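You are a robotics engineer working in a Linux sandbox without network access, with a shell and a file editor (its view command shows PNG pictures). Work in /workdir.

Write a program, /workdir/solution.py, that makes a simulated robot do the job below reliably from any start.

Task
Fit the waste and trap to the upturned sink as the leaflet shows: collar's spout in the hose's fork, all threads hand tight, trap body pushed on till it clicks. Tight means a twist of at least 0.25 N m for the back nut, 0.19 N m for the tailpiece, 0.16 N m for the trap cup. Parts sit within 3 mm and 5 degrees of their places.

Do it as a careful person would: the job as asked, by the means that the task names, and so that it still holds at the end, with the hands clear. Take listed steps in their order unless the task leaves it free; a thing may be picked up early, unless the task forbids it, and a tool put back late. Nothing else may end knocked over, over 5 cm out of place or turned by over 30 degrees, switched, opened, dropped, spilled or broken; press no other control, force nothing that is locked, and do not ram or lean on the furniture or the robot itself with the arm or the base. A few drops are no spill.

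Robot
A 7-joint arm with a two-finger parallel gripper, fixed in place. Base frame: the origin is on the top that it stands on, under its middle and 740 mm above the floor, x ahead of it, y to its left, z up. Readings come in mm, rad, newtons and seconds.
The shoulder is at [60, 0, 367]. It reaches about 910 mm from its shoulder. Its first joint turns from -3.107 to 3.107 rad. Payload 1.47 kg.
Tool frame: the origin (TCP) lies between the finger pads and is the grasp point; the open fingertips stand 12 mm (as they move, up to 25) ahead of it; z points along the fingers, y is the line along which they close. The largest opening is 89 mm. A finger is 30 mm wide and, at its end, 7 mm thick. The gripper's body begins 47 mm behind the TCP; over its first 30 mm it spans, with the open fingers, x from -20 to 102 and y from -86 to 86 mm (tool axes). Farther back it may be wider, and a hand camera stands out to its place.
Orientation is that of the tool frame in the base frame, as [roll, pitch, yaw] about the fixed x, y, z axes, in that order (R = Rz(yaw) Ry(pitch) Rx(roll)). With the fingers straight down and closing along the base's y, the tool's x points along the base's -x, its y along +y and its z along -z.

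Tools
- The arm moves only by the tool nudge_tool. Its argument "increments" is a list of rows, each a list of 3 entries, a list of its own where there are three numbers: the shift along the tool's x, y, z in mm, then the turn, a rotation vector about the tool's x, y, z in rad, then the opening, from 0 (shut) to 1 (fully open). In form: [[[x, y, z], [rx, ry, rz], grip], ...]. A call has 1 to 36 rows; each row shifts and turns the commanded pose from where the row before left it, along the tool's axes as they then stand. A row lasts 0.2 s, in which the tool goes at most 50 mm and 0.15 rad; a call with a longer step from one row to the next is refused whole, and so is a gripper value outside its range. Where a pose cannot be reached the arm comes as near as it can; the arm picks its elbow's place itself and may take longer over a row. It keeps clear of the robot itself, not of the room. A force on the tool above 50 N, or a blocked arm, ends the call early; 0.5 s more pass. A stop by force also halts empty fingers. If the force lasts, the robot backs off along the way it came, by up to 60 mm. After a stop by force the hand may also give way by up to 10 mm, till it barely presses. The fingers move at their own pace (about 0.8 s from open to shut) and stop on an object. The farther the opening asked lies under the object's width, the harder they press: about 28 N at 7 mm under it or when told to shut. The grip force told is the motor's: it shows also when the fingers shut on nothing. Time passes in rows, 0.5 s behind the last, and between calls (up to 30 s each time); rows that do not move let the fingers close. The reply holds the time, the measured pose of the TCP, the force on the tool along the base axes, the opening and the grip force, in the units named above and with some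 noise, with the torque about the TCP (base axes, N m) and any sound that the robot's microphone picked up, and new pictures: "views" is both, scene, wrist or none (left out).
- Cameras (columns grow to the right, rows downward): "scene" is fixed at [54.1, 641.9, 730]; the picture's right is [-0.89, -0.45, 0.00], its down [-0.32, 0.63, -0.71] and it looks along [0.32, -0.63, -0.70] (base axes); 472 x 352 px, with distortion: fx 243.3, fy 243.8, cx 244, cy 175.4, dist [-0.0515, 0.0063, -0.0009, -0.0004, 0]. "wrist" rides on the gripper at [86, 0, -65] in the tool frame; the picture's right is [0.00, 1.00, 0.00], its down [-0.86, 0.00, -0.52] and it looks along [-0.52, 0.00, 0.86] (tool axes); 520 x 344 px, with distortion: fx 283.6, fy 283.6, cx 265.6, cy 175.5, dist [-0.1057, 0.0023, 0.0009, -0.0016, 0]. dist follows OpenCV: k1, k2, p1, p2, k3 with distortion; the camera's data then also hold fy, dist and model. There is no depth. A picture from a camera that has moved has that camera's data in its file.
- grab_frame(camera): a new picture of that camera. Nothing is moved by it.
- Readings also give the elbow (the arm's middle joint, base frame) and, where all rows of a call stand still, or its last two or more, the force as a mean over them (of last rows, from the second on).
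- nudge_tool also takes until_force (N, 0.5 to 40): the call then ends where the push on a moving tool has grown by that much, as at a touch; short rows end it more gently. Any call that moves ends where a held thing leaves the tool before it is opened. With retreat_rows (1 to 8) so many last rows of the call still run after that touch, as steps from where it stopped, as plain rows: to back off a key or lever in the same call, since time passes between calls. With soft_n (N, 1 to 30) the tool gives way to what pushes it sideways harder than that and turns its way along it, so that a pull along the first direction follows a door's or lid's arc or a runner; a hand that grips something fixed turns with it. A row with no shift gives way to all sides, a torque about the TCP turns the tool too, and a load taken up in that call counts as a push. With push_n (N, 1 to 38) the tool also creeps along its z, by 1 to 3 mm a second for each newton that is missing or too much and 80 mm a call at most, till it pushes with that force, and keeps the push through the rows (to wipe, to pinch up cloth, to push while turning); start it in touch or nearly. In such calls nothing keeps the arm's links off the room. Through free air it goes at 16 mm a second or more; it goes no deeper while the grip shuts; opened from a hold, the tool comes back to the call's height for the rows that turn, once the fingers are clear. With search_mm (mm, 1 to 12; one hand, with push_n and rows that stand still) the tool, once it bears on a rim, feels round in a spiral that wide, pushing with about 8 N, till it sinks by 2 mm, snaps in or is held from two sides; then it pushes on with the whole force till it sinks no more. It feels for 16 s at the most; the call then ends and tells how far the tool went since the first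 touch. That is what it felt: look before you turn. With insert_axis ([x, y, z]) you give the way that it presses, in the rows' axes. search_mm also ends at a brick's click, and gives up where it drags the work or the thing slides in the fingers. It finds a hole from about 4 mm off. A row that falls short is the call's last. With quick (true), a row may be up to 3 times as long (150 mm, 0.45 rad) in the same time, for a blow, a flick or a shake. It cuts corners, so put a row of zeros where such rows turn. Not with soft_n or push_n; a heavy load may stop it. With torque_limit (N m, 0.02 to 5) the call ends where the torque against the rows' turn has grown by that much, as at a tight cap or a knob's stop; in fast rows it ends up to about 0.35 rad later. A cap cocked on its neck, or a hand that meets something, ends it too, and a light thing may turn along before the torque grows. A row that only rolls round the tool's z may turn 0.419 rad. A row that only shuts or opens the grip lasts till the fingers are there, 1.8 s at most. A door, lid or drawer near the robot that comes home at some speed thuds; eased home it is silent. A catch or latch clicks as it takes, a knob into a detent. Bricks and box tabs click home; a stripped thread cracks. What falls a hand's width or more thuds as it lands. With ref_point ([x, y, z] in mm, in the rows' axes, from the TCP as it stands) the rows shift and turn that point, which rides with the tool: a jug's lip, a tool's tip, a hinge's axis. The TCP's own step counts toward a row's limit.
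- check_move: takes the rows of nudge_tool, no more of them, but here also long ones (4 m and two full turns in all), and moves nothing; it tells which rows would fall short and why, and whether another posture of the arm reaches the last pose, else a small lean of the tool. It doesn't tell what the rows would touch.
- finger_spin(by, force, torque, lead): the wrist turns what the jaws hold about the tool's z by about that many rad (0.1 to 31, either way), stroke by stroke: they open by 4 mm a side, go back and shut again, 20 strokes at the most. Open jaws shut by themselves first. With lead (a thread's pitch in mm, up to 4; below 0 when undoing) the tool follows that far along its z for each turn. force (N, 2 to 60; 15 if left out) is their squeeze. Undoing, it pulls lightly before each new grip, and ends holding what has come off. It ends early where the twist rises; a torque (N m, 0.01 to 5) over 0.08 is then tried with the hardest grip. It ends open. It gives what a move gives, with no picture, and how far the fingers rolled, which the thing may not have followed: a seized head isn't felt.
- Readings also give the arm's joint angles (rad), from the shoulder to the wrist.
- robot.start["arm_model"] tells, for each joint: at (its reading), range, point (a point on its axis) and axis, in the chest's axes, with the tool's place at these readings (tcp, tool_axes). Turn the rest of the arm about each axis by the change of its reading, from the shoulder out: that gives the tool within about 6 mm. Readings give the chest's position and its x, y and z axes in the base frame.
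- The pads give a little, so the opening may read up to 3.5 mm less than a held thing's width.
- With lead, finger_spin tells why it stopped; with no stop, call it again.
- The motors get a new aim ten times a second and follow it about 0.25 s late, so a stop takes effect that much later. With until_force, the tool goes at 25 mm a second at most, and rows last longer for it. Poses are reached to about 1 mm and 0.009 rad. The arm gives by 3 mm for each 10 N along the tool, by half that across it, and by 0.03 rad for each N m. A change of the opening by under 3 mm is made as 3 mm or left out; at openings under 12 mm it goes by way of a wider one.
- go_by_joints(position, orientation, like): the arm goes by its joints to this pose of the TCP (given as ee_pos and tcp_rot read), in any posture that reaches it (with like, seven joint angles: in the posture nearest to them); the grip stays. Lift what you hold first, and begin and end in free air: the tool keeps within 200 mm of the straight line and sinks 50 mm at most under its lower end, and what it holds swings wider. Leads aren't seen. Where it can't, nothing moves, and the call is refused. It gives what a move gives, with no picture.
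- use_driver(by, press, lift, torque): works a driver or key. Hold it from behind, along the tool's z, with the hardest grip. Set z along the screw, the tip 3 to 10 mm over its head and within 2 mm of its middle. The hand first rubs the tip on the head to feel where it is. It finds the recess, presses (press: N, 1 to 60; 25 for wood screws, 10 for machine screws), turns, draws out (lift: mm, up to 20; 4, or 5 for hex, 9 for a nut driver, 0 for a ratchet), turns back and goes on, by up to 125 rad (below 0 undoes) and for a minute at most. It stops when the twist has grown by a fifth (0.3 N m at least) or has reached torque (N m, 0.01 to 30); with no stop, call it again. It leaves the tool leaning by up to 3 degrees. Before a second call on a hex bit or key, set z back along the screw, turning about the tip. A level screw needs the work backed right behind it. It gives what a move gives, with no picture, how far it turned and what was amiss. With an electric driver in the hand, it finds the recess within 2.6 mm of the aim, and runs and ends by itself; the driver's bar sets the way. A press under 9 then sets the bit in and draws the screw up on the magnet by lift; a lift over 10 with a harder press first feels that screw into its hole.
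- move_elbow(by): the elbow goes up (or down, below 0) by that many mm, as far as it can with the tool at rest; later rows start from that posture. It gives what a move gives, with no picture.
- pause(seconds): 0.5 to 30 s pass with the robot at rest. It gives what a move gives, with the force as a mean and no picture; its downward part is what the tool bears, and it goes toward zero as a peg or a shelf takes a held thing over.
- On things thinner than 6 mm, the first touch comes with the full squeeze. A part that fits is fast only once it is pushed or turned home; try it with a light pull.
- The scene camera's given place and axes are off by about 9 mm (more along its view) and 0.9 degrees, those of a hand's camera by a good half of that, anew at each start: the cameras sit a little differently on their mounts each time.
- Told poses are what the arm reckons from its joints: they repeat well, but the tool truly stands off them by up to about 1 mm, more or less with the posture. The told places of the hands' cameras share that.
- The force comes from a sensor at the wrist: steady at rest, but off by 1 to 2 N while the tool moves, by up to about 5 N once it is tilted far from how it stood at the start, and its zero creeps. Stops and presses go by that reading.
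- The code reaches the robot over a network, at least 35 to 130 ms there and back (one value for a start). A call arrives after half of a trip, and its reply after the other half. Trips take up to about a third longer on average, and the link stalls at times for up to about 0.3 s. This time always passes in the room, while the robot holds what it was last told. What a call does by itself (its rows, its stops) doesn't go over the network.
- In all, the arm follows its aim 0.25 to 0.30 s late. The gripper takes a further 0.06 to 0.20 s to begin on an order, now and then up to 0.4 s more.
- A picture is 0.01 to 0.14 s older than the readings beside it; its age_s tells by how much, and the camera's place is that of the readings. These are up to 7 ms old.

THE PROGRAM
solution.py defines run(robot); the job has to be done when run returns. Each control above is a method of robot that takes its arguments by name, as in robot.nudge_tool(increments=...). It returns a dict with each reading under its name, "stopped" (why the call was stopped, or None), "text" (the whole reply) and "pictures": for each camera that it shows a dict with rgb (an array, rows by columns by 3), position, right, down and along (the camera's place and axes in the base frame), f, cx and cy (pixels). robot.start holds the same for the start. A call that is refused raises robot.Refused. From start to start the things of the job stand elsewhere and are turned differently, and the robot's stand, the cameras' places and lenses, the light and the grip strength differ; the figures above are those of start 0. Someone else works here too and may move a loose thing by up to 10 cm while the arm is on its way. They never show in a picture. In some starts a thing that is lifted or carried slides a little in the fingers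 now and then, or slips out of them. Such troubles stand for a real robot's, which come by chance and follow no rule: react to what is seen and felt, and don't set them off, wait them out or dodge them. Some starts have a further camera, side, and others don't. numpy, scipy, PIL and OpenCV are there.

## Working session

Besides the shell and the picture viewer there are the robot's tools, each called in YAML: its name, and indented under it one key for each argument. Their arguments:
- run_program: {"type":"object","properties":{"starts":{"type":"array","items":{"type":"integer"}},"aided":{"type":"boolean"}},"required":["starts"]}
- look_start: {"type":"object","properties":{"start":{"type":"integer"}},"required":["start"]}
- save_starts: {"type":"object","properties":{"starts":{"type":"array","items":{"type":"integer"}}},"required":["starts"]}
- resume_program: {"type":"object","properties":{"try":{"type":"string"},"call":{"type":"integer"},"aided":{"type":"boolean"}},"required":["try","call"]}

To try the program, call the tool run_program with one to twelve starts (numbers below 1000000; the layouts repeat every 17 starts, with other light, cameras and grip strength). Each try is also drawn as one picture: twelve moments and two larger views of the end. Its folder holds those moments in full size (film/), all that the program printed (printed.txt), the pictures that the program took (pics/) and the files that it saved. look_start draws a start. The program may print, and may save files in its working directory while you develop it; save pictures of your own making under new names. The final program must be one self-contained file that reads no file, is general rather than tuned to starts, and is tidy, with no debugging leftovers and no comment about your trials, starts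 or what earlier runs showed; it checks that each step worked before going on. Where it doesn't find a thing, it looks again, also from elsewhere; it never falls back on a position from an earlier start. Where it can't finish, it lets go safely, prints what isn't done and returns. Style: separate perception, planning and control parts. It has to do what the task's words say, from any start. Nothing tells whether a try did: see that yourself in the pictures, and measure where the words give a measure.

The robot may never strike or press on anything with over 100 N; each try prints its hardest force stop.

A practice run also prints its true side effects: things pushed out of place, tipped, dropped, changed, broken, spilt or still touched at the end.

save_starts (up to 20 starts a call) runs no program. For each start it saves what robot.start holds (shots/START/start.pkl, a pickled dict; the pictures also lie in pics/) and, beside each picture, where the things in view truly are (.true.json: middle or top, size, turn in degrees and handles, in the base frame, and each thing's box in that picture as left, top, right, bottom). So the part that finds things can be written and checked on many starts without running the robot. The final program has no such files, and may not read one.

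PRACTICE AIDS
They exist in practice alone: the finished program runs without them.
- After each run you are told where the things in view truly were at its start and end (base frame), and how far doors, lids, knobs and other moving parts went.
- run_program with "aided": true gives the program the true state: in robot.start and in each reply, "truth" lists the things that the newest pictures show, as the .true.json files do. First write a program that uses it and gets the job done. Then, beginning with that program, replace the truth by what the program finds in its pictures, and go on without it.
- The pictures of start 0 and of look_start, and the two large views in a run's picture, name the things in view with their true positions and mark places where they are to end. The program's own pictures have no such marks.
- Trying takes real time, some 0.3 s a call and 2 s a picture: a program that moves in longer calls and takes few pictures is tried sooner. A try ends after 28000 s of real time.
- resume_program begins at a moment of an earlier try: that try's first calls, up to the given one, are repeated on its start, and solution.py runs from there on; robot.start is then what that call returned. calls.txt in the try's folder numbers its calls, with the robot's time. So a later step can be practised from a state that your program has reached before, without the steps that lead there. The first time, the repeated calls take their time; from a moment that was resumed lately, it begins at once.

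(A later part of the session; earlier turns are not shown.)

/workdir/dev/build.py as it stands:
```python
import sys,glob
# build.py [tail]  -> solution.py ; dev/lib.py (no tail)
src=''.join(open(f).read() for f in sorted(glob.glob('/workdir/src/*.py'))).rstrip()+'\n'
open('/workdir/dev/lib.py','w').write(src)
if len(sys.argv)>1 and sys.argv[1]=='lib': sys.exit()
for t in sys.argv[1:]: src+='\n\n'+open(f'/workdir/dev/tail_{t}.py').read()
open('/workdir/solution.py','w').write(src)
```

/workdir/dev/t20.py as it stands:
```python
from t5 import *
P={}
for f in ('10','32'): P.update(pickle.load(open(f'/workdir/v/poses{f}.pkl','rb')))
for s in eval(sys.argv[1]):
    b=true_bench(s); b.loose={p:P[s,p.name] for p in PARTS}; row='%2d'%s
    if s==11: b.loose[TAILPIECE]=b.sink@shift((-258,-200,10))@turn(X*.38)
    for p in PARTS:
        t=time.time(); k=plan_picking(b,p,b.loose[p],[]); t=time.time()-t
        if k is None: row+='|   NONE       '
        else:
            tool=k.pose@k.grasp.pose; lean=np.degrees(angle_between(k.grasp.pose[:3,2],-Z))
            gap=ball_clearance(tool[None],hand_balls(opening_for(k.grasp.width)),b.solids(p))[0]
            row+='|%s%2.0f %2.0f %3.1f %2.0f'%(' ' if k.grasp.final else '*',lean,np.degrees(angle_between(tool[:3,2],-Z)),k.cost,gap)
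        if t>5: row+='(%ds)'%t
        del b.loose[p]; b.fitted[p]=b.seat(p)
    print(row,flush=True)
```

```bash
cd /workdir; python3 dev/build.py dbg; cd dev; export OMP_NUM_THREADS=1; (timeout 500 python3 t20.py "range(0,9)" > /tmp/t20a.txt 2>&1 &) ; timeout 500 python3 t20.py "range(9,17)" > /tmp/t20b.txt 2>&1; sleep 20; cat /tmp/t20a.txt /tmp/t20b.txt; wc -c ../src/*.py
```

```text
 0|  0  1 1.0  7|  0  1 0.6  6|  0  3 0.7  7|  0  2 1.8  6|  0  1 0.4 37|*45  4 4.9 42(5s)|  0  1 0.2 53|  0  1 0.1 21
 1|  0 11 1.0  7|  0  0 0.2  6|  0  2 0.3  8|*15 18 5.7  2|  0  0 0.0 19|  0  0 0.0 28|  0  1 0.1 52|  0  1 0.0 20
 2|  0  2 0.8  6|  0  0 0.1  7|  0  2 0.3  7|  0  2 1.3  7|  0  1 0.3 37|*90  4 5.6  8|  0  1 0.1 16|  0 17 0.1 21
 3|  0 10 1.0  6|  0  0 0.1  7|  0 13 1.2  3|  0  3 0.8  6|  0 22 0.1 35|*60 31 5.2 11|  0  0 0.1 33|  0  0 0.0 20
 4|  0 11 1.7  3|  0  1 0.5  6|  0  2 0.5  8|  0  3 1.0  5|  0  1 0.2 37|*60 32 5.2 28(6s)| 60 12 2.0 12|  0  0 0.2 13
 5|  0  0 0.9  8|  0  1 0.1  7|  0 13 1.1  3|  0  3 0.8  6|  0  0 0.0 38|*60 31 5.2 12(5s)|  0  1 0.1 14|  0  2 0.0 18
 6|  0 11 1.3  4|  0 14 0.1  9|  0  3 0.4  7|  0  3 0.7  4|*45 26 6.1 17(6s)|*75 18 5.4 13|  0  0 0.3 15|  0  1 0.0 20
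 7|  0  1 1.0  6|  0  0 0.3  6|  0  1 0.4  8|  0  2 1.1  5|  0 26 0.1 35|  0  0 0.0 34| 90  5 3.1  7|  0  1 0.0 20
 8|  0 11 2.4  3|  0  1 1.6  2|  0  1 0.3  7|  0  3 1.5  6|  0  0 1.2 37|*60 37 6.0  9| 30 30 1.3 37|  0 18 0.1 19
 9|  0  0 0.8  7|  0  0 0.4  5|  0  3 0.5  6|  0  2 0.3  6|  0  0 0.0 30|  0  0 0.0 26|  0  0 0.3 10|  0  2 0.0 19
10|  0  1 0.8  7|  0  0 0.1  7|  0  2 1.3  3|  0  3 1.3  6|*30 30 5.7 33(6s)|*90  4 11.9 17|  0  1 0.1 22|*30 31 5.7 16(7s)
11|  0  0 0.9  7|  0  1 0.4  5|  0 18 0.9  4|  0  3 1.2  4|  0 22 0.1 38|  0  1 0.0 14| 15 15 0.8 50|  0  2 0.0  7
12|  0  1 0.8  6|  0  1 0.2  6|  0  1 0.3  8|  0  3 0.8  5|  0  1 0.0 21|*90  8 7.0  1| 30 30 1.5 23|*15 15 5.7 18(5s)
13|  0  0 2.3  2|  0  1 0.5  5|  0  1 0.3  8|  0  3 0.6  4|*90 12 7.2  5(9s)|*75 26 5.5  6| 15 15 0.8  7|  0  1 0.0 12
14|  0 12 1.8  3|  0  1 0.3  6| 15  6 2.1  1|*15 17 6.1  2|*45 45 6.1 22|*90  6 5.6 13|  0  1 0.1 15|*15 14 7.1  3
15|  0  2 0.8  7|  0  0 0.3  6|  0 11 1.9  0|*45 19 5.5  9|  0  1 0.0 38|*90 24 5.6  7| 30 40 2.9  1|  0 19 2.0  1
16|  0  1 2.4  1|  0  2 0.8  3|  0 10 1.2  3|  0  3 0.1  7|  0  1 0.0 20|*75 14 6.0  8|  0  1 0.1 36|  0  1 0.0 21
 2097 ../src/a_geometry.py
 7762 ../src/b_shapes.py
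 3958 ../src/c_parts.py
 9374 ../src/d_camera.py
16278 ../src/e_find.py
 9201 ../src/f_kinematics.py
12316 ../src/g_grasps.py
 6943 ../src/h_control.py
11278 ../src/i_scout.py
10217 ../src/j_fitter.py
89424 total
```

```bash
cd /workdir; cat src/a_geometry.py src/b_shapes.py src/c_parts.py src/d_camera.py
```

```text
"""Fits the waste fittings and the bottle trap to an upturned sink.

Lengths are in mm, angles in rad, poses are 4 x 4 matrices in the base frame.
The file has five parts: geometry, perception, planning, control, and the job.
"""
from collections import namedtuple
from contextlib import suppress
from functools import lru_cache
from itertools import product

import cv2
import numpy as np
from scipy import ndimage
from scipy.optimize import least_squares
from scipy.spatial.transform import Rotation

# ======================================================================================
# Geometry: poses, and the shapes of the parts, the bench and the hand
# ======================================================================================

X, Y, Z = np.eye(3)


def unit(v):
    v = np.asarray(v, float)
    return v / (np.linalg.norm(v, axis=-1, keepdims=True) + 1e-12)


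def make_pose(rotation=np.eye(3), position=(0, 0, 0)):
    pose = np.eye(4)
    pose[:3, :3], pose[:3, 3] = rotation, position
    return pose


def shift(offset):
    return make_pose(position=offset)


def turn(rotvec):
    return make_pose(cv2.Rodrigues(np.asarray(rotvec, float))[0])


def inverse(pose):
    return np.linalg.inv(pose)


def apply(pose, points):
    """Points under one pose, or (with a leading axis added) under each of a stack of poses."""
    moved = np.asarray(points, float) @ np.swapaxes(pose[..., :3, :3], -1, -2)
    return moved + (pose[:3, 3] if pose.ndim == 2 else pose[:, None, :3, 3])


def rotvec_of(pose):
    return Rotation.from_matrix(pose[..., :3, :3]).as_rotvec()


def angle_between(a, b):
    return np.arccos(np.clip(np.sum(unit(a) * unit(b), axis=-1), -1, 1))


def swing(a, b):
    """The least rotation that takes direction a to direction b."""
    axis = np.cross(a, b)
    if np.linalg.norm(axis) < 1e-9:
        axis = np.cross(a, X if abs(a[0]) < 0.9 else Y)
    return turn(unit(axis) * angle_between(a, b))


def circle(count):
    angles = np.linspace(0, 2 * np.pi, count, endpoint=False)
    return np.c_[np.cos(angles), np.sin(angles), np.zeros(count)]


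class Box:
    """A box with upright edges rounded by the given radius."""

    def __init__(self, xs, ys, zs, rounding=0.0):
        low, high = np.array([xs, ys, zs], float).T
        self.centre, self.half, self.rounding = (low + high) / 2, (high - low) / 2, rounding
        self.radius = np.linalg.norm(self.half)

    def distance(self, points):
        d = np.abs(points - self.centre) - self.half
        flat = corner_distance(d[..., 0] + self.rounding, d[..., 1] + self.rounding)
        return corner_distance(flat - self.rounding, d[..., 2])

    def hull(self):
        ring = circle(16) @ turn(Z * np.pi / 16)[:3, :3]
        ring = np.sign(ring) * (self.half - self.rounding) + self.rounding * ring
        return self.centre + np.vstack([ring - Z * self.half, ring + Z * self.half])


class Tube:
    """A hollow (or, with inner = 0, solid) cylinder from low to high along its axis.

    Its rims are 'sharp', 'round' (they show only against the background), or None (they lie within the part).
    """

    def __init__(self, inner, outer, low, high, origin=(0, 0, 0), axis=Z, rims='sharp'):
        self.inner, self.outer, self.low, self.high, self.rims = inner, outer, low, high, rims
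        self.origin, self.axis = np.array(origin, float), unit(axis)
        self.frame = shift(origin) @ swing(Z, self.axis)
        self.centre = self.origin + self.axis * (low + high) / 2
        self.radius = np.hypot(outer, (high - low) / 2)

    def distance(self, points):
        offset = points - self.origin
        height = offset @ self.axis
        radius = np.sqrt(np.maximum(np.sum(offset * offset, axis=-1) - height ** 2, 0))
        wall = np.maximum(radius - self.outer, self.inner - radius if self.inner else -np.inf)
        return corner_distance(wall, np.maximum(self.low - height, height - self.high))

    def rim(self, radius, height, count=16):
        return apply(self.frame, circle(count) * radius + Z * height)

    def hull(self):
        return np.vstack([self.rim(self.outer, self.low), self.rim(self.outer, self.high)])

    def crossed(self, eye, directions, lengths, margin):
        """Which rays from the eye run through the wall, taken thinner by the margin, within their lengths."""
        start = eye - self.origin
        rise, height = directions @ self.axis, start @ self.axis
        rise = np.where(np.abs(rise) < 1e-9, 1e-9, rise)
        margin_at_ends = margin if self.rims else 0
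        first, second = (self.low + margin_at_ends - height) / rise, (self.high - margin_at_ends - height) / rise
        across = 1 - rise ** 2 + 1e-12
        nearest = (rise * height - directions @ start) / across
        miss2 = start @ start - height ** 2 - nearest ** 2 * across
        half_out = np.sqrt(np.maximum((self.outer - margin) ** 2 - miss2, 0) / across)
        half_in = np.sqrt(np.maximum((self.inner + margin) ** 2 - miss2, 0) / across) * (self.inner > 0)
        enter = np.maximum(np.minimum(first, second), nearest - half_out)
        leave = np.minimum(np.minimum(np.maximum(first, second), nearest + half_out), lengths)
        return (leave > enter) & ((enter < nearest - half_in) | (leave > nearest + half_in))


def corner_distance(a, b):
    """Signed distance to a right-angled corner from the signed distances to its two faces."""
    return np.hypot(np.maximum(a, 0), np.maximum(b, 0)) + np.minimum(np.maximum(a, b), 0)


Solid = namedtuple('Solid', 'pose shapes')


def distance_to(solids, points, horizon=60.0):
    """Signed distance from each point to the nearest solid, cut off at the horizon."""
    flat = points.reshape(-1, 3)
    nearest = np.full(len(flat), horizon)
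    for pose, shapes in solids:
        local = apply(inverse(pose), flat)
        low, high = local.min(axis=0) - horizon, local.max(axis=0) + horizon
        for shape in shapes:
            if np.all((shape.centre + shape.radius > low) & (shape.centre - shape.radius < high)):
                nearest = np.minimum(nearest, shape.distance(local))
    return nearest.reshape(points.shape[:-1])


# The bench, in the sink's frame: the origin on the table under the waste, x toward the hose.
SINK_TOP = 133.0
WASTE_TOP = 197.3
WASTE_BORE = 16.85
PAD = Box((-135.15, -64.85), (-55.15, 55.15), (130, SINK_TOP))
WASTE = Tube(0, 21.5, 130, 198)
STEEL = [Box((-168, 168), (-138, 138), (0, SINK_TOP), 40), Box((-198, 198), (-167, 167), (17, 20), 35),
         Tube(0, 46, 130, 138), WASTE, Box((44, 82), (-15, 15), (130, 168)),
         Box((80, 175), (-10, 10), (130, 168)), Box((160, 195), (-10, 10), (70, 150))]
CLAMPS = [shape for side in (-1, 1) for shape in (Box(sorted((side * 190, side * 231)), (-11, 11), (0, 28)),
                                                  Tube(0, 6, 28, 35, (side * 212, 0, 0)))]
TABLE = Box((-700, 780), (-222, 620), (-40, 0))
BOARDS = [Box((-445, -255), (-170, 120), (-10, 18)), Box((255, 445), (-170, 120), (-10, 18))]
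WOODWORK = [TABLE, *BOARDS, Box((-205, -165), (-175, 175), (0, 18)), Box((165, 205), (-175, 175), (0, 18)),
            *(Box((x - 4, x + 4), (y - 30, y + 30), (10, 26)) for x in (-319, -281) for y in (-25, -115)),
            Tube(0, 18.5, 10, 34, (300, -25, 0)), Box((351, 371), (-45, -5), (10, 40))]
SIGHT_BLOCKERS = [Box((-150, 150), (-120, 120), (0, SINK_TOP), 40), WASTE, *STEEL[4:], *CLAMPS]
UNSEEN = Box((-520, 520), (-220, 160), (0, 85))
FULL_STACK = Box((-32, 102), (-32, 32), (0, 345))
RESTING_SPOTS = [(-385, -110, 18), (-385, -25, 18), (-385, 65, 18), (390, -110, 18), (390, 65, 18), (-108, 0, SINK_TOP)]
# The leaflet leans back from its lower edge, somewhere in its zone. Its own frame lies in the sheet, on that edge.
LEAFLET_ZONE = [Box((0, 680), (270, 520), (0, 290)), Box((200, 680), (200, 300), (0, 200))]
LEAFLET, LEAFLET_LEAN = Box((-222, 222), (-10, 140), (-40, 318)), np.radians(30)
WALLS = [Box((-800, 800), (620, 700), (0, 1500)), Box((-800, -710), (-800, 700), (0, 1500))]
ROBOT_STAND = [Box((-130, 142), (-133, 212), (0, 100)), Tube(0, 66, 100, 400, (60, 0, 0)),
               Tube(0, 33, 100, 1500, (-100, 172, 0))]


# The hand, in the tool's frame.
FULLY_OPEN = 89.0
CAMERA = make_pose(np.c_[Y, unit([-0.857, 0, -0.516]), unit([-0.516, 0, 0.857])], (86, 0, -65))


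def fingertip(opening):
    """How far the fingertips stand ahead of the TCP: they swing forward as they close."""
    return np.sqrt(55 ** 2 - (35.465 - (FULLY_OPEN - opening) / 2) ** 2) - 30.04


def finger_shapes(opening):
    half, tip = opening / 2, fingertip(opening)
    return [Box((-x, x), sorted((side * (half + near), side * (half + far))), (tip + back, tip + front))
            for side in (-1, 1)
            for x, near, far, back, front in ((15, 0, 7, -18, 0), (15, 0, 12, -38, -18),
                                              (17, 2, 22, -52, -38), (17, 4, 36, -70, -52))]


def finger_balls(opening):
    """Balls (x, y, z, radius) that cover both fingers."""
    half, tip = opening / 2, fingertip(opening)
    rows = [(3.5, -3.5, 3.5, 5), (3.5, -10, 3.5, 5), (4.5, -17, 4.5, 4), (6, -26, 6, 3), (7, -35, 7, 3),
            (12, -45, 10, 2), (22, -58, 13, 2), (26, -70, 14, 2)]
    return np.array([(x, side * (half + out), tip + back, radius)
                     for side in (-1, 1) for out, back, radius, count in rows
                     for x in np.linspace(-1, 1, count) * max(15 - radius, 4)])


PALM_BALLS = np.array([(0, y, -68, 21) for y in (-36, -18, 0, 18, 36)]
                      + [(0, y, z, r) for y in (-26, 0, 26) for z, r in ((-98, 28), (-130, 36))]
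                      + [(0, 0, -170, 50), (-44, 0, -84, 19), (-44, 0, -106, 19),
                         (90, 0, -72, 22), (98, 0, -86, 25), (68, 0, -104, 12), (48, 0, -116, 12)], float)


def hand_balls(opening):
    return np.vstack([finger_balls(opening), PALM_BALLS])


class Part:
    """A loose part. Its frame has the origin at the foot of its main axis, and z up as it is fitted."""

    def __init__(self, name, colour, tubes, seat, round_=True):
        self.name, self.colour, self.tubes, self.seat, self.round = name, colour, tubes, seat, round_
        self.hull = np.vstack([tube.hull() for tube in tubes])
        self.centre = (self.hull.min(axis=0) + self.hull.max(axis=0)) / 2
        self.height = self.hull[:, 2].max()
        self.flip = shift(self.centre) @ turn(X * np.pi) @ shift(-self.centre)
        self.inside = self.shell(-3, -0.8, 80)
        rims = [(tube, radius, height, side * tube.axis, sign)
                for tube in tubes if tube.rims
                for radius, sign in ((tube.outer, 1), (tube.inner, -1)) if radius
                for height, side in ((tube.low, -1), (tube.high, 1))]
        points, tangents, outward, sharp = [], [], [], []
        for tube, radius, height, face, sign in rims:
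            count = int(radius * 1.5)
            radial = circle(count) @ tube.frame[:3, :3].T
            points.append(tube.rim(radius, height, count))
            tangents.append(np.cross(tube.axis, radial))
            outward.append(sign * radial + face)
            sharp.append(np.full(count, tube.rims == 'sharp'))
        self.rims = [np.concatenate(rows) for rows in (points, tangents, outward, sharp)]

    def shell(self, low, high, count):
        """Evenly spread points whose distance from the surface lies between low and high."""
        points = np.random.default_rng(0).uniform(self.hull.min(axis=0) - 8, self.hull.max(axis=0) + 8, (6000, 3))
        distance = distance_to([Solid(np.eye(4), self.tubes)], points)
        return spread(points[(distance > low) & (distance < high)], count)

    def solid(self, pose):
        return Solid(pose, self.tubes)

    def middle(self, pose):
        return apply(pose, self.centre)


def spread(points, count):
    """So many of the points, each as far as can be from those before it."""
    chosen, gaps = [], np.full(len(points), np.inf)
    for _ in range(count):
        chosen.append(points[gaps.argmax()])
        gaps = np.minimum(gaps, np.linalg.norm(points - chosen[-1], axis=1))
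    return np.array(chosen)


OUTLET = 78.3
BEND = [Tube(0, 17.6, -9.5, 9.5, (OUTLET - 18 + 18 * np.sin(a), 0, 57 - 18 * np.cos(a)), (np.cos(a), 0, np.sin(a)), None)
        for a in np.radians([15, 45, 75])]

SEAL = Part('waste seal', 'black', [Tube(22.5, 29, 1, 7)], seat=138)
COLLAR = Part('overflow collar', 'pale', [Tube(22.8, 28.9, 0.4, 21.6), Tube(0, 7.8, 27, 55.6, (0, 0, 11), X)], 146, False)
WASHER = Part('fibre washer', 'red', [Tube(22.7, 29, 0.4, 3.6)], seat=168)
NUT = Part('back nut', 'blue', [Tube(22.8, 28.6, 0.5, 13.5)], seat=172)
TAILPIECE = Part('tailpiece', 'pale',
                 [Tube(22, 27.7, 0.4, 15), Tube(16.8, 23, 11, 15.4, rims=None), Tube(16.8, 20, 15.4, 65.6)], seat=188)
BODY = Part('trap body', 'pale',
            [Tube(21.5, 26, 0, 21.5), Tube(14, 24, 20, 30, rims=None), Tube(23, 29, 20.6, 58), Tube(21.5, 24.8, 29, 69.8),
             Tube(0, 17.6, 25, OUTLET - 18, (0, 0, 39), X, None), *BEND, Tube(16.2, 20.5, 58.6, 83.6, (OUTLET, 0, 0))],
            234, False)
DIP_TUBE = Part('dip tube', 'dark', [Tube(10.3, 12.8, 0.3, 71.7)], seat=258)
CUP = Part('trap cup', 'pale',
           [Tube(25.5, 29.4, 0.2, 43.6), Tube(0, 28.4, 42.6, 47.5, rims='round'), Tube(0, 24.5, 42.6, 49.5, rims='round')], 292)
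WASTE_PARTS, TRAP_PARTS = [SEAL, COLLAR, WASHER, NUT, TAILPIECE], [BODY, DIP_TUBE, CUP]

# How far above its seat a part stops when it is set on: on its thread or its catch, or, for the seal, where
# the finger inside it meets the waste.
STAND_OFF = {SEAL: WASTE_TOP - SEAL.seat, NUT: 12, TAILPIECE: 9, BODY: 1.5, CUP: 9}
# The twist to which the threads are tightened (N m). The tailpiece is made tighter than the cup, which twists it.
TWISTS = {NUT: 0.45, TAILPIECE: 0.5, CUP: 0.3}
PITCH = 3.0


# ======================================================================================
# Perception
# ======================================================================================

def told_place(picture):
    axes = Rotation.from_matrix(np.c_[picture['right'], picture['down'], picture['along']]).as_matrix()
    return make_pose(axes, picture['position'])


class View:
    """One picture with its camera. The hand camera's comes with the tool's pose and the camera's mount on it."""

    def __init__(self, picture, mount=None, tool=None, opening=None):
        self.rgb = np.asarray(picture['rgb'])[..., :3].astype(np.float32)
        self.focal = np.array([picture['f'], picture.get('fy', picture['f'])], float)
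        self.middle = np.array([picture['cx'], picture['cy']], float)
        self.distortion = np.array(picture.get('dist', np.zeros(5)), float)
        self.tool, self.opening = tool, opening
        self.shares, self.lookalikes, self.evidence = {}, {}, {}
        self.smooth = cv2.GaussianBlur(self.rgb, (0, 0), 0.8)
        self.stand_at(told_place(picture) if tool is None else tool @ mount)

    def stand_at(self, pose):
        self.eye, self.axes = pose[:3, 3], pose[:3, :3]

    def project(self, points):
        local = (points - self.eye) @ self.axes
        flat = local[..., :2] / np.maximum(local[..., 2:], 1e-3)
        flat = flat * np.minimum(1, 1.7 / (np.linalg.norm(flat, axis=-1, keepdims=True) + 1e-9))
        x, y = flat[..., 0], flat[..., 1]
        k1, k2, p1, p2, k3 = self.distortion
        r2 = x * x + y * y
        scale = 1 + r2 * (k1 + r2 * (k2 + r2 * k3))
        bent = np.stack([x * scale + 2 * p1 * x * y + p2 * (r2 + 2 * x * x),
                         y * scale + p1 * (r2 + 2 * y * y) + 2 * p2 * x * y], axis=-1)
        return bent * self.focal + self.middle

    def rays(self, pixels):
        matrix = np.array([[self.focal[0], 0, self.middle[0]], [0, self.focal[1], self.middle[1]], [0, 0, 1]])
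        flat = cv2.undistortPoints(np.asarray(pixels, float).reshape(-1, 1, 2), matrix, self.distortion)[:, 0]
        return unit(np.c_[flat, np.ones(len(flat))] @ self.axes.T)

    def contains(self, pixels, margin=3):
        size = np.array(self.rgb.shape[1::-1])
        return np.all((pixels > margin) & (pixels < size - 1 - margin), axis=-1)

    def fingers(self):
        return [] if self.tool is None else [Solid(self.tool, finger_shapes(self.opening))]

    def cover(self, solids, grow=2):
        """The mask of the pixels that the solids cover."""
        mask = np.zeros(self.rgb.shape[:2], np.uint8)
        for pose, shapes in solids:
            for shape in shapes:
                points = apply(pose, shape.hull())
                between = (points[:, None] + points[None]).reshape(-1, 3) / 2
                between = between[(between - self.eye) @ self.axes[:, 2] > 20]
                if len(between):
                    cv2.fillConvexPoly(mask, cv2.convexHull(np.rint(self.project(between)).astype(np.int32)), 1)
        return cv2.dilate(mask, np.ones((2 * grow + 1, 2 * grow + 1), np.uint8)) > 0


def sample(image, pixels):
    """Interpolated image values at an array of pixels."""
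    count = pixels.size // 2
    grid = np.zeros((-(-count // 1024) * 1024, 2), np.float32)
    grid[:count] = pixels.reshape(-1, 2)
    values = cv2.remap(image, grid.reshape(-1, 1024, 2), None, cv2.INTER_LINEAR, borderMode=cv2.BORDER_REPLICATE)
    return values.reshape(len(grid), -1)[:count].reshape(pixels.shape[:-1] + image.shape[2:])


def ramp(values, zero, one):
    return np.clip((values - zero) / (one - zero), 0, 1)


def edge_normals(view, points, tangents, outward):
    """Pixels of edge points, and the edges' normals in the picture, pointing outward."""
    pixels = view.project(points)
    along = unit(view.project(points + 0.1 * tangents) - pixels)
    normals = np.c_[along[:, 1], -along[:, 0]]
    facing = np.sum((view.project(points + 0.1 * outward) - pixels) * normals, axis=1)
    return pixels, normals * np.where(facing < 0, -1, 1)[:, None]


def steps_across(image, pixels, normals, reach):
    """Offsets along the normals, and how the image changes over one pixel at each of them."""
    offsets = np.arange(-reach - 0.5, reach + 0.51, 0.25)
    profile = sample(image, pixels[:, None] + offsets[None, :, None] * normals[:, None])
    return offsets[2:-2], profile[:, 4:] - profile[:, :-4]


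def peak_offsets(offsets, strength):
    """Where each row of strength peaks, to a fraction of a step, and how high."""
    top = strength.max(axis=1)
    near = np.abs(offsets - offsets[strength.argmax(axis=1)][:, None]) < 1.6
    weight = np.maximum(strength - 0.6 * top[:, None], 0) * near + 1e-9 * near
    return weight @ offsets / weight.sum(axis=1), top


def match_sink(view):
    """Likely poses of the sink, best first: a steel top with the dark pad on it, seen from above."""
    cell = 4.0
    xs, ys = np.arange(-400, 950, cell), np.arange(-900, 900, cell)
    pixels = view.project(np.stack(np.broadcast_arrays(xs[None], ys[:, None], SINK_TOP), axis=-1))
    colour = view.smooth + 6
    light = np.log(colour.mean(axis=2))
    neutral = ramp(np.log(colour[..., 0] / colour[..., 2]), 0.45, 0.2) * ~view.cover(view.fingers())
    bright = ramp(light - np.percentile(light, 95), -1.2, -0.6)
    steel, dark = (sample((neutral * share).astype(np.float32), pixels) * view.contains(pixels, 0)
                   for share in (bright, 1 - bright))
    gx, gy = np.meshgrid(*[np.arange(-66, 67) * cell] * 2)

    def response(image, *regions):
        kernel = sum(weight * region / region.sum() for weight, region in regions)
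        return cv2.filter2D(image, -1, kernel.astype(np.float32), borderType=cv2.BORDER_CONSTANT)

    found = []
    for yaw in np.radians(np.arange(0, 360, 5)):
        u, v = gx * np.cos(yaw) + gy * np.sin(yaw), np.abs(gy * np.cos(yaw) - gx * np.sin(yaw))
        pad = (np.abs(u - PAD.centre[0]) < PAD.half[0]) & (v < PAD.half[1])
        border = (np.abs(u - PAD.centre[0]) < 52) & (v < 75) & ~pad
        top = (np.abs(u) < 150) & (v < 120) & (np.hypot(u, v) > 45) & ~pad
        around = (np.abs(u) < 205) & (v < 175) & ((np.abs(u) > 165) | (v > 135))
        score = (response(steel, (1, top), (1, border), (-1, pad), (-0.5, around))
                 + response(dark, (1, pad), (-1, border)))
        row, column = np.unravel_index(score.argmax(), score.shape)
        found.append((score[row, column], shift((xs[column], ys[row], 0)) @ turn(Z * yaw)))
    distinct = []
    for _, pose in sorted(found, key=lambda item: -item[0]):
        if all(np.linalg.norm(pose[:3, 3] - other[:3, 3]) > 100 for other in distinct):
            distinct.append(pose)
    return distinct[:3]


def sink_marks():
    """Points on the edges of the waste's dark bore and of the dark pad, with outward normals."""
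    points, outward = [circle(40) * WASTE_BORE + Z * WASTE_TOP], [circle(40)]
    for normal in circle(4):
        along = np.outer(np.linspace(-0.8, 0.8, 10), np.cross(Z, normal))
        points.append(PAD.centre + PAD.half * (normal + along + Z))
        outward.append(np.tile(normal, (10, 1)))
    return np.vstack(points), np.vstack(outward)


def calibrate(views, weights, sink, told_mount, mount):
    """Fits the sink's pose and the hand camera's mount to the sink's marks, starting from the given ones.

    The sink may lean a little about the waste's top meanwhile, which takes up the arm's own error there.
    Returns the sink's pose, the mount, and for each view the share of its marks that lie on an edge.
    """
    points, outward = sink_marks()
    free = [(~view.cover(view.fingers(), 6)).astype(np.float32) for view in views]

    def level_sink(x):
        return sink @ shift((x[0], x[1], 0)) @ turn(Z * x[2] / 100)

    def mounted(x):
        return told_mount @ shift(x[5:8]) @ turn(x[8:] / 300)

    def arrange(x):
        for view in views:
            view.stand_at(view.tool @ mounted(x))
        return level_sink(x) @ shift(Z * WASTE_TOP) @ turn((x[3] / 300, x[4] / 300, 0)) @ shift(-Z * WASTE_TOP)

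    def misses(x, edges):
        placed = apply(arrange(x), points)
        return [np.sum((view.project(placed[keep]) - at) * normals, axis=1)
                for view, (keep, at, normals) in zip(views, edges)]

    def residuals(x, edges):
        return np.concatenate([weight * miss for weight, miss in zip(weights, misses(x, edges))] + [x * stiffness])

    stiffness = np.array([0.02] * 3 + [0.2] * 2 + [0.05] * 3 + [0.2] * 3)
    known = inverse(told_mount) @ mount
    x = np.r_[np.zeros(5), known[:3, 3], 300 * rotvec_of(known)]
    for reach in (16, 10, 5, 3, 2, 2):
        pose, edges = arrange(x), []
        out = outward @ pose[:3, :3].T
        for view, clear in zip(views, free):
            pixels, normals = edge_normals(view, apply(pose, points), np.cross(Z, out), out)
            offset, _ = peak_offsets(*steps_across(view.smooth.mean(axis=2), pixels, normals, reach))
            keep = view.contains(pixels, 6) & (sample(clear, pixels) > 0.5)
            edges.append((keep, (pixels + offset[:, None] * normals)[keep], normals[keep]))
        x = x + least_squares(lambda step: residuals(x + step, edges), 0 * x, loss='cauchy', f_scale=reach / 5).x
    return level_sink(x), mounted(x), [np.sum(np.abs(miss) < 1) / max(len(miss), 50) for miss in misses(x, edges)]
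```

```bash
cd /workdir; cat src/e_find.py src/f_kinematics.py
```

```text
def colour_shares(view, wood):
    """For each colour of part, how much each pixel looks like it, given a mask of where wood is."""
    log = np.log(view.smooth + 8)
    warm, red, light = log[..., 0] - log[..., 2], log @ np.float32([1, -2, 1]), log.mean(axis=2)
    wood = wood & (warm > 0.3)
    if wood.sum() > 1000:
        warm, red, light = (channel - np.median(channel[wood]) for channel in (warm, red, light))
    else:
        warm, red, light = warm - 0.65, red + 0.1, light - np.median(light) + 0.3
    blue = ramp(warm, -0.7, -0.95)
    pale = ramp(warm, -0.18, -0.4) * (1 - blue) * ramp(light, -1.3, -0.9)
    red = ramp(red, 0.2, 0.45) * ramp(warm, -0.25, -0.05)
    black = ramp(light, -0.55, -0.95) * (1 - blue) * (1 - red) * ramp(warm, 0.25, 0.0)
    dark = np.maximum(black, ramp(warm, -0.1, -0.25) * ramp(light, -0.15, -0.4) * (1 - blue))
    return {'pale': pale, 'blue': blue, 'red': red, 'black': black, 'dark': dark}


def changes(view, before):
    """How much each pixel has changed since an earlier view from the same place."""
    near = np.ones((5, 5), np.uint8)
    beyond = np.maximum(view.smooth - cv2.dilate(before.smooth, near), cv2.erode(before.smooth, near) - view.smooth)
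    return cv2.morphologyEx(ramp(beyond.max(axis=2), 2, 9), cv2.MORPH_CLOSE, near)


def read_colours(view, sink, leaflet, before=None):
    """Gives the view, for each colour: its shares, where fixed things look like it, and the evidence for a part.

    Given an earlier view from the same place, the evidence is what has changed, be it in front of a look-alike.
    """
    steel, stand = view.cover([Solid(sink, STEEL)]), view.cover([Solid(np.eye(4), ROBOT_STAND)], 4)
    clamps, fingers = view.cover([Solid(sink, CLAMPS)]), view.cover(view.fingers())
    pale = steel | stand | view.cover([leaflet])
    table = view.cover([Solid(sink, [TABLE])])
    black = stand | view.cover([Solid(sink, [PAD, WASTE])]) | ~table
    view.lookalikes = {'pale': pale, 'red': clamps, 'blue': stand, 'black': black, 'dark': black | pale}
    fixed = steel | stand | clamps
    view.shares = colour_shares(view, table & ~(pale | clamps | fingers))
    changed = 1 if before is None else changes(view, before)
    for colour, share in view.shares.items():
        telling = np.where(view.lookalikes[colour], 0.25, 1) if before is None else 1
        evidence = share * changed * telling - (1 - share * changed) * np.where(fixed, 0.6, 1)
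        view.evidence[colour] = np.pad((evidence * ~fingers)[1:-1, 1:-1], 1).astype(np.float32)


def locate_leaflet(views, sink):
    """The leaflet as a solid, found by the lower edge and the sides of its pale sheet; None if it does not show."""
    along, up = np.linspace(-195, 195, 14)[:, None], np.linspace(15, 290, 8)[:, None]
    border = np.vstack([along * X, up * Z - 210 * X, up * Z + 210 * X])
    inward = np.repeat([Z, X, -X], [len(along), len(up), len(up)], axis=0)
    turned = np.array([turn(Z * yaw) @ turn(-X * LEAFLET_LEAN) for yaw in np.arange(-0.45, 0.46, 0.05)])
    poses = np.vstack([sink @ shift(foot) @ turned for foot in grid_points((150, 120, 0), (520, 380, 1), 12.0)])
    scores = np.zeros(len(poses))
    for view in views:
        clear = ~view.cover([Solid(sink, STEEL), Solid(np.eye(4), ROBOT_STAND)] + view.fingers())
        pale = np.pad(((view.shares['pale'] - 0.5) * clear)[1:-1, 1:-1], 1).astype(np.float32)
        for depth, weight in ((10, 1), (40, 0.5), (-10, -1)):
            scores += weight * sample(pale, view.project(apply(poses, border + depth * inward))).sum(axis=1)
    return Solid(poses[scores.argmax()], [LEAFLET]) if scores.max() > 12 else None


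def discount(views, solid):
    """Takes what the solid covers out of the views' evidence."""
    for view in views:
        covered = view.cover([solid])
        for evidence in view.evidence.values():
            evidence[covered] = np.minimum(evidence[covered], -0.1)


def evidence_at(views, colour, points):
    return np.array([sample(view.evidence[colour], view.project(points)) for view in views])


SIGHT_LINES = spread(unit(np.random.default_rng(0).normal(size=(4000, 3))), 300)


@lru_cache(maxsize=None)
def halos(part):
    """For each sight line, points just outside the part's silhouette."""
    rows = []
    for line in SIGHT_LINES:
        points, _, across, border = outline(part, part.centre + 300 * line)
        rows.append(spread((points + 4 * across)[border], 40))
    return np.array(rows)


@lru_cache(maxsize=None)
def relief():
    """The heights of the bench on a 2 mm grid about the waste."""
    cells = np.stack(np.meshgrid(*[np.arange(-800, 800, 2.0)] * 2, 0), axis=-1)[:, :, 0]
    heights = np.zeros(cells.shape[:2], np.float32)
    for shape in STEEL + CLAMPS + WOODWORK:
        inside = shape.distance(cells + Z * shape.centre) < 0
        heights[inside] = np.maximum(heights[inside], shape.hull()[:, 2].max())
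    return heights


def heights_above(sink, points):
    """How far points lie above what is fixed on the bench."""
    return points[..., 2] - sample(relief(), (apply(inverse(sink), points)[..., :2] + 800) / 2)


def rough_scores(part, poses, views, sink):
    """How well each pose fills, and does not overfill, the part's colour in the views, resting on the bench."""
    inside = apply(poses, part.inside)
    scores = evidence_at(views, part.colour, inside).mean(axis=(0, 2))
    for view in views:
        toward = (view.eye - apply(poses, [part.centre])) @ poses[:, :3, :3]
        halo = apply(poses, halos(part)[(toward[:, 0] @ SIGHT_LINES.T).argmax(axis=1)])
        scores -= 0.6 * evidence_at([view], part.colour, halo)[0].mean(axis=1) / len(views)
    gaps = heights_above(sink, inside)
    return scores - 0.6 - 1.5 * ramp(gaps, 0, -6).mean(axis=1) - 0.02 * np.maximum(gaps.min(axis=1) - 6, 0)


def random_rotations(part, count, rng):
    """Orientations in which the part may have come to rest: standing, leaning or lying on its flat side."""
    rolls, tilts, headings = rng.uniform(-np.pi, np.pi, count), rng.normal(0, 0.2, count), rng.uniform(-np.pi, np.pi, count)
    if part.height > 30:
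        tilts += rng.choice([0, 0, np.pi / 4, np.pi / 2, np.pi / 2, np.pi / 2, np.pi], count)
        flat = (np.abs(tilts - np.pi / 2) < 0.6) & (rng.random(count) < 0.8)
        rolls[flat] = (np.sign(rolls) * np.pi / 2 + rolls / 10)[flat]
    return Rotation.from_euler('zyz', np.c_[rolls, tilts, headings]).as_matrix()


def about_centre(part, rotations, centres):
    poses = np.tile(np.eye(4), (len(centres), 1, 1))
    poses[:, :3, :3], poses[:, :3, 3] = rotations, centres - rotations @ part.centre
    return poses


def rough_poses(part, views, region, sink, rng, count=8):
    """Distinct poses, best first, at which the part's colour is seen within the region (a cloud of points)."""
    evidence = evidence_at(views, part.colour, region)
    weights = np.maximum(evidence.mean(axis=0) + np.minimum(evidence.min(axis=0), 0) - 0.1, 0).astype(float) ** 2
    if not weights.any():
        return []
    rotations = random_rotations(part, 5000, rng)
    arms = (part.centre - rng.choice(part.inside, len(rotations)))[..., None]
    centres = rng.choice(region, len(rotations), p=weights / weights.sum()) + (rotations @ arms)[..., 0]
    gaps = heights_above(sink, apply(about_centre(part, rotations, centres), part.inside)).min(axis=1)
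    centres[:, 2] -= np.clip(gaps - 2, -15, 40)
    scores = rough_scores(part, about_centre(part, rotations, centres), views, sink)
    for keep, step in zip(np.geomspace(700, 60, 14).astype(int), np.geomspace(9, 1.5, 14)):
        best = np.argsort(-scores)[:keep]
        rotations, centres, scores = rotations[best], centres[best], scores[best]
        for shifts, turns in ((1, 0), (0.2, 1), (0.6, 0), (0.4, 0.5)):
            turned = Rotation.from_rotvec(rng.normal(0, turns * step / 35, (keep, 3))).as_matrix() @ rotations
            moved = centres + rng.normal(0, shifts * step, (keep, 3)) * (1, 1, 0.5)
            tried = rough_scores(part, about_centre(part, turned, moved), views, sink)
            better = tried > scores
            rotations[better], centres[better], scores[better] = turned[better], moved[better], tried[better]
    distinct = []
    for pose in about_centre(part, rotations, centres)[np.argsort(-scores)]:
        if len(distinct) < count and all(apart(part, pose, other) > 9 for other in distinct):
            distinct.append(pose)
    return distinct


def apart(part, first, second):
    """About how far the part's surface moves between two poses."""
    marks = np.array([(0, 0, -10), (0, 0, max(part.height, 30))] + [(60, 0, 0)] * (not part.round), float)
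    return np.linalg.norm(apply(first, marks) - apply(second, marks), axis=1).max()


def outline(part, eye):
    """The part's edges as seen from an eye in its frame: points, tangents, outward directions, and
    which of them border on the background."""
    pieces = [part.rims]
    for tube in part.tubes:
        toward = eye - tube.origin - tube.axis * ((eye - tube.origin) @ tube.axis)
        share = tube.outer / np.linalg.norm(toward)
        count = int((tube.high - tube.low) / 4)
        if share < 0.95 and count > 1:
            heights = np.linspace(tube.low, tube.high, 2 * count + 1)[1::2, None]
            for side in (-1, 1):
                radial = share * unit(toward) + side * np.sqrt(1 - share ** 2) * np.cross(tube.axis, unit(toward))
                pieces.append((tube.origin + heights * tube.axis + tube.outer * radial, np.tile(tube.axis, (count, 1)),
                               np.tile(radial, (count, 1)), np.full(count, True)))
    points, tangents, outward, sharp = (np.concatenate(rows) for rows in zip(*pieces))
    sight, lengths = unit(points - eye), np.linalg.norm(points - eye, axis=1)
    across = unit(np.cross(sight, tangents))
    across *= np.where(np.sum(across * outward, axis=1) < 0, -1, 1)[:, None]
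    beside = unit(points + np.where(sharp, 0.8, 0.2)[:, None] * across - eye)
    border = ~np.any([tube.crossed(eye, beside, np.inf, 0) for tube in part.tubes], axis=0)
    seen = (sharp | border) & ~np.any([tube.crossed(eye, sight, lengths, 0.3) for tube in part.tubes], axis=0)
    return points[seen], tangents[seen], across[seen], border[seen]


def hidden(view, points, solids):
    """Which points lie behind the solids, as the view sees them."""
    ahead = points[:, None] + unit(view.eye - points)[:, None] * np.geomspace(3, 130, 18)[:, None]
    return distance_to(solids, ahead, 1.0).min(axis=1) < 0.3


Edges = namedtuple('Edges', 'points pixels normals offsets trust support')


def match_edges(part, pose, view, blockers, width):
    """Looks for picture edges within a few widths (pixels, or more from very near) of the part's outline.

    Where the view's colours have been read, the outline should also have the part's colour on its inner side,
    and another colour on its outer side unless a look-alike stands behind it.
    """
    points, tangents, across, border = outline(part, apply(inverse(pose), view.eye))
    rotation, placed = pose[:3, :3], apply(pose, points)
    pixels, normals = edge_normals(view, placed, tangents @ rotation.T, across @ rotation.T)
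    keep = view.contains(pixels)
    if keep.any():
        keep &= ~hidden(view, placed, blockers + view.fingers())
    points, pixels, normals, border = points[keep], pixels[keep], normals[keep], border[keep]
    if len(points) < 8:
        return None
    width *= max(1, 0.6 * view.focal[0] / np.linalg.norm(part.middle(pose) - view.eye))
    reach, along = np.ceil(2.5 * width), normals[:, ::-1] * (1.2, -1.2)
    offsets = steps_across(view.smooth, pixels[:1], normals[:1], reach)[0]
    change = np.linalg.norm(sum(steps_across(view.smooth, pixels + k * along, normals, reach)[1]
                                for k in (-1, 0, 1)) / 3, axis=2)
    peaks = (change >= ndimage.maximum_filter1d(change, 5, axis=1)) & (np.abs(offsets) < reach)
    colour, due = 0.6, 0.2
    if view.shares:
        within, beyond = (sample(view.shares[part.colour], pixels[:, None] + (offsets + k)[:, None] * normals[:, None])
                          for k in (-2, 2))
        behind = np.rint(pixels + 3 * normals).astype(int)
        distinct = border & ~view.lookalikes[part.colour][behind[:, 1], behind[:, 0]]
        colour = np.where(border[:, None], 0.3 + 0.3 * within, colour)
        colour = np.where(distinct[:, None], np.maximum(0.15 + 0.85 * within - 0.5 * beyond, 0), colour)
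        due = np.where(distinct, 0.4, due)
    weight = peaks * colour * ramp(change, 1.5, 9) * np.exp(-0.5 * (offsets / width) ** 2)
    total = weight.sum(axis=1)
    return Edges(points, pixels, normals, weight @ offsets / (total + 1e-9), total / (total + 0.15),
                 weight.max(axis=1) - due)


Slack = namedtuple('Slack', 'axes shift turn')
LOOSE = Slack(np.eye(3), (15, 15, 15), (0.5, 0.5, 0.5))
LEVEL = Slack(np.eye(3), (5, 5, 1), (0.01, 0.01, 0.5))


def refine(part, pose, views, blockers, widths, slack=LOOSE, prior=None):
    """Draws the part's outline onto the pictures' edges, searching within each width in turn.

    slack tells how far the part's middle may lie and be turned from the prior pose, along and about which axes.
    """
    prior, spans = pose if prior is None else prior, np.r_[slack.shift, slack.turn]
    for width in widths:
        middle = part.middle(pose)
        gone = np.r_[(middle - part.middle(prior)) @ slack.axes, rotvec_of(pose @ inverse(prior)) @ slack.axes]
        rows, targets = [np.diag(1 / spans)], [-gone / spans]
        for view in views:
            edges = match_edges(part, pose, view, blockers, width)
            if edges:
                placed = apply(pose, edges.points)
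                slopes = np.stack([np.sum((view.project(placed + 0.1 * axis) - edges.pixels) * edges.normals, axis=1)
                                   for axis in np.eye(3)], axis=1) / 0.1
                weight = np.sqrt(edges.trust) / (2 * width)
                rows.append(np.c_[slopes @ slack.axes, np.cross(placed - middle, slopes) @ slack.axes] * weight[:, None])
                targets.append(edges.offsets * weight)
        step = 1.3 * np.linalg.lstsq(np.vstack(rows), np.concatenate(targets), rcond=None)[0]
        pose = shift(middle + slack.axes @ step[:3]) @ turn(slack.axes @ step[3:]) @ shift(-middle) @ pose
    return pose


def edge_support(part, pose, views, blockers, width=1.0):
    """How well each point of the outline lies on an edge: on average about 0.3 when it fits, and 0 or less when not."""
    found = [match_edges(part, pose, view, blockers, width) for view in views]
    return np.concatenate([edges.support for edges in found if edges] + [np.zeros(30)])


WIDE, NARROW = (4, 3, 2.5, 2, 1.5), (1.5, 1.2, 1, 1, 0.8, 0.8, 0.7, 0.7)
Sighting = namedtuple('Sighting', 'pose score')


def best_fit(part, guesses, views, blockers, slack=LOOSE):
    """The guess that fits the pictures best once it is refined."""
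    rough = [(refine(part, guess, views, blockers, WIDE, slack), guess) for guess in guesses]
    rough.sort(key=lambda pair: -edge_support(part, pair[0], views, blockers, 1.5).mean())
    fine = [refine(part, pose, views, blockers, NARROW, slack, guess) for pose, guess in rough[:3]]
    return max((Sighting(pose, edge_support(part, pose, views, blockers).mean()) for pose in fine),
               key=lambda sighting: sighting.score, default=Sighting(None, -1))


def on_sink_top(part, pose):
    """The pose in which the part stands level on the sink's top, if there is one near the given pose."""
    level = about_centre(part, (swing(pose[:3, 2], Z * np.sign(pose[2, 2])) @ pose)[None, :3, :3], [part.middle(pose)])[0]
    level = shift(Z * (SINK_TOP - apply(level, part.hull)[:, 2].min())) @ level
    return level if apart(part, level, pose) < 12 else None


def right_way_up(part, pose, views, blockers):
    """The pose, or that with the part's ends swapped, whichever explains more edges."""
    swapped = best_fit(part, [pose @ part.flip], views, blockers).pose
    return max(pose, swapped, key=lambda option: edge_support(part, option, views, blockers).sum())


def grid_points(low, high, step=5.0):
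    return np.stack(np.meshgrid(*(np.arange(a, b, step) for a, b in zip(low, high))), axis=-1).reshape(-1, 3)


# ======================================================================================
# Planning
# ======================================================================================

JOINT_POINTS = np.array([[60, 0, 367], [60, 0, 367], [60, 0, 660], [112.5, 0, 660],
                         [35, 0, 1002.6], [35, 0, 1002.6], [-41, 0, 1099.6]])
JOINT_AXES = np.array([Z, Y, Z, Y, Z, Y, Z])
JOINT_RANGE = np.array([[-2.9, 2.9], [-1.3, 1.9], [-2.9, 2.9], [0.2, 3.02], [-2.9, 2.9], [-1.3, 2.6], [-2.95, 2.95]])
SWIVELS = (0.0, -0.7, 0.7, -1.3, 1.3)
TOOL_AT_ZERO = make_pose(np.diag([-1, -1, 1]), (-41, 0, 1249.4))
LINK_BALLS = {2: [(60, 0, 560, 60), (85, 0, 640, 75)], 3: [(40, 0, 700, 65), (35, 0, 790, 50), (35, 0, 870, 48)],
              4: [(35, 0, 940, 58), (35, 0, 1002, 65)], 5: [(-41, 0, 1002, 48), (-41, 0, 1050, 44)]}


def link_poses(joints):
    """For rows of joint angles, how each of the seven links has moved from the zero posture."""
    links, pose = [], np.eye(4)
    for point, axis, angles in zip(JOINT_POINTS, JOINT_AXES, joints.T):
        step = np.tile(np.eye(4), (len(joints), 1, 1))
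        a, b = (0, 1) if axis[2] else (2, 0)
        step[:, a, a] = step[:, b, b] = np.cos(angles)
        step[:, b, a], step[:, a, b] = np.sin(angles), -np.sin(angles)
        step[:, :3, 3] = point - step[:, :3, :3] @ point
        pose = pose @ step
        links.append(pose)
    return links


def tool_poses(joints):
    return link_poses(joints)[-1] @ TOOL_AT_ZERO


def solve_joints(targets, start=None, swivel=0.0):
    """Joint angles for a stack of tool poses, and which of them are reached.

    They lie near the given start, or else have the elbow up and the third joint near the swivel.
    """
    if start is None:
        wrist = targets[:, :3, 3] - 250 * targets[:, :3, 2] - JOINT_POINTS[0]
        joints = np.tile([0, 0.2, 0, 1.4, 0, 1.2, 0], (len(targets), 1))
        joints[:, 0], joints[:, 2] = np.arctan2(wrist[:, 1], wrist[:, 0]) - 0.7 * swivel, swivel
        twist = inverse(tool_poses(joints)) @ targets
        joints[:, 6] = np.arctan2(twist[:, 1, 0] - twist[:, 0, 1], twist[:, 0, 0] + twist[:, 1, 1])
    else:
        joints = np.broadcast_to(start, (len(targets), 7)).copy()
    for step in range(24):
        links = link_poses(joints)
        tool = links[-1] @ TOOL_AT_ZERO
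        error = np.c_[(targets - tool)[:, :3, 3] / 300, rotvec_of(targets @ inverse(tool))]
        axes = np.stack([link[:, :3, :3] @ axis for link, axis in zip(links, JOINT_AXES)], axis=1)
        points = np.stack([apply(link, [point])[:, 0] for link, point in zip(links, JOINT_POINTS)], axis=1)
        transposed = np.concatenate([np.cross(axes, tool[:, None, :3, 3] - points) / 300, axes], axis=2)
        jacobian = np.swapaxes(transposed, 1, 2)
        relax = np.zeros((len(joints), 7, 1))
        if start is None and step < 14:
            relax[:, 2, 0] = 0.6 * (swivel - joints[:, 2])
        change = relax + transposed @ np.linalg.solve(jacobian @ transposed + 1e-3 * np.eye(6),
                                                      error[..., None] - jacobian @ relax)
        joints += change[..., 0] * np.minimum(1, 0.4 / (np.abs(change).max(axis=1) + 1e-9))
        joints[:, :6] = np.clip(joints[:, :6], *JOINT_RANGE[:6].T)
    if start is None:
        joints[:, 6] = (joints[:, 6] + np.pi) % (2 * np.pi) - np.pi
    return joints, (np.linalg.norm(error, axis=1) < 2e-3) & (np.abs(joints[:, 6]) < JOINT_RANGE[6, 1])


def solve_route(stops):
    """Postures for routes of tool poses (stops by routes), each route with several swivels of the elbow.

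    Returns the postures (stops by solutions) that reach all stops, and each solution's route.
    """
    postures, routes = [], np.repeat(np.arange(len(stops[0])), len(SWIVELS))
    for stop in stops:
        if len(routes):
            joints, reached = solve_joints(stop[routes], postures[0] if postures else None, np.resize(SWIVELS, len(routes)))
            postures, routes = [posture[reached] for posture in postures + [joints]], routes[reached]
    return np.array(postures), routes


def within_reach(points):
    """Which points lie in the sector in which the arm can work."""
    x, y, _ = (points - JOINT_POINTS[0]).T
    return (np.hypot(x, y) < 900) & (np.arctan2(y, x) > -2.4) & (np.arctan2(y, x) < 1.9)


def ball_clearance(poses, balls, solids):
    """For a stack of poses, the least gap between the balls that ride with them and the solids."""
    return (distance_to(solids, apply(poses, balls[:, :3]), 120.0) - balls[:, 3]).min(axis=1)


def arm_clearance(joints, solids):
    links = link_poses(joints)
    return np.min([ball_clearance(links[link], np.array(balls, float), solids)
                   for link, balls in LINK_BALLS.items()], axis=0)


def clearance(joints, balls, solids):
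    return np.minimum(arm_clearance(joints, solids), ball_clearance(tool_poses(joints), balls, solids))


def effort(joints):
    """A cost for postures that are stretched, folded or twisted."""
    outside = np.maximum(np.abs(joints - [0, 0.3, 0, 1.65, 0, 1.0, 0]) - [2.2, 1.0, 0.1, 1.05, 0.8, 0.9, 2.6], 0)
    return outside @ [1, 1, 0.3, 2, 0.5, 1, 1]


def strain(postures, solids):
    """A cost for postures (stops by solutions), infinite where the arm comes too near to the solids."""
    gaps = np.min([arm_clearance(joints, solids) for joints in postures], axis=0)
    return np.where(gaps > 8, effort(postures).mean(axis=0) + ramp(gaps, 40, 8), np.inf)


def tool_down(yaw, lean=(0, 0, 0)):
    """A tool pointing down with its x at the given heading, then leant by a rotation vector in its axes."""
    return turn(Z * yaw) @ turn(X * np.pi) @ turn(lean)


def straight_line(start, goal, count):
    """Postures from start to goal, like those of a joint move but with the tool on a straight line where it can be."""
    swung = np.linspace(start, goal, count)
    poses = tool_poses(swung)
    poses[:, :3, 3] = np.linspace(poses[0, :3, 3], poses[-1, :3, 3], count)
    joints, reached = solve_joints(poses, swung)
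    return joints if reached.all() and np.abs(joints - swung).max() < 0.6 else swung


def plan_path(start, goal, balls, solids, carrying):
    """Lines of postures that lead from start to goal clear of the solids; None if there are none.

    A carried part goes low, and straight where it can, so that it stays on the bench if it slips out.
    """
    ends = np.array([start, goal])
    start_gap, goal_gap = clearance(ends, balls, solids)
    if goal_gap < 0:
        return None
    wanted = np.clip(min(start_gap, goal_gap) - 4, 0, 20 if carrying else 30)
    options = [[], []]
    for vias, end, pose in zip(options, ends, tool_poses(ends)):
        inward = unit((JOINT_POINTS[0] - pose[:3, 3]) * (1, 1, 0))
        lifts = [shift(Z * up + inward * back) @ pose for up in (45, 90, 150, 250, 350) for back in (0, 0.5 * up)]
        joints, reached = solve_joints(np.array(lifts), end)
        vias += [[]] + [[posture] for posture in joints[reached]]
    paths = []
    for first, last in product(*options):
        stops = np.array([start, *first, *last, goal])
        cost = np.abs(np.diff(stops, axis=0)[:, :6]).max(axis=1).sum() + 0.2 * len(stops)
        if carrying:
            cost += tool_poses(stops)[:, 2, 3].max() / 100
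            paths.append((cost - 1, straight_line, stops))
        paths.append((cost, np.linspace, stops))
    best, best_gap = None, min(wanted, 5)
    for _, line, stops in sorted(paths, key=lambda path: path[0]):
        lines = [line(a, b, 20) for a, b in zip(stops, stops[1:])]
        gaps = clearance(np.vstack(lines), balls, solids)
        getting_out = np.cumprod(gaps < 0)
        gap = np.min(gaps - getting_out * (start_gap - 4))
        if gap >= wanted:
            return lines
        if gap > best_gap:
            best, best_gap = lines, gap
    return best


def plan_views(targets, distance, joints, solids, apart=0.6):
    """Postures that show the hand camera each target from the distance, from different sides."""
    leans = [(0, 0, 0), (0, 0.3, 0), (0, -0.25, 0), (0.3, 0.15, 0), (-0.3, 0.15, 0), (0, 0.54, 0)]
    turned = np.array([tool_down(yaw, lean) for yaw in np.radians(np.arange(0, 360, 15)) for lean in leans])
    sight = turned[:, :3, :3] @ unit(CAMERA[:3, 2] - 0.1 * CAMERA[:3, 1])
    chosen, sights = [], []
    for target in targets:
        poses = turned.copy()
        poses[:, :3, 3] = target - distance * sight - turned[:, :3, :3] @ CAMERA[:3, 3]
        options, reached = solve_joints(poses)
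        gap = clearance(options, hand_balls(FULLY_OPEN), solids)
        line = target - sight[:, None] * np.linspace(70, distance, 10)[:, None]
        cost = (effort(options) + 0.25 * np.abs(options - joints).max(axis=1) + 3 * (1 + sight[:, 2])
                + 3 * ramp(distance_to(solids, line).min(axis=1), 35, 0) + ramp(gap, 45, 20))
        for earlier in sights:
            cost += 4 * ramp(angle_between(sight, earlier), apart, 0)
        cost[~reached | (gap < 20)] = np.inf
        best = cost.argmin()
        if np.isfinite(cost[best]):
            joints = options[best]
            chosen.append(joints)
            sights.append(sight[best])
    return chosen
```

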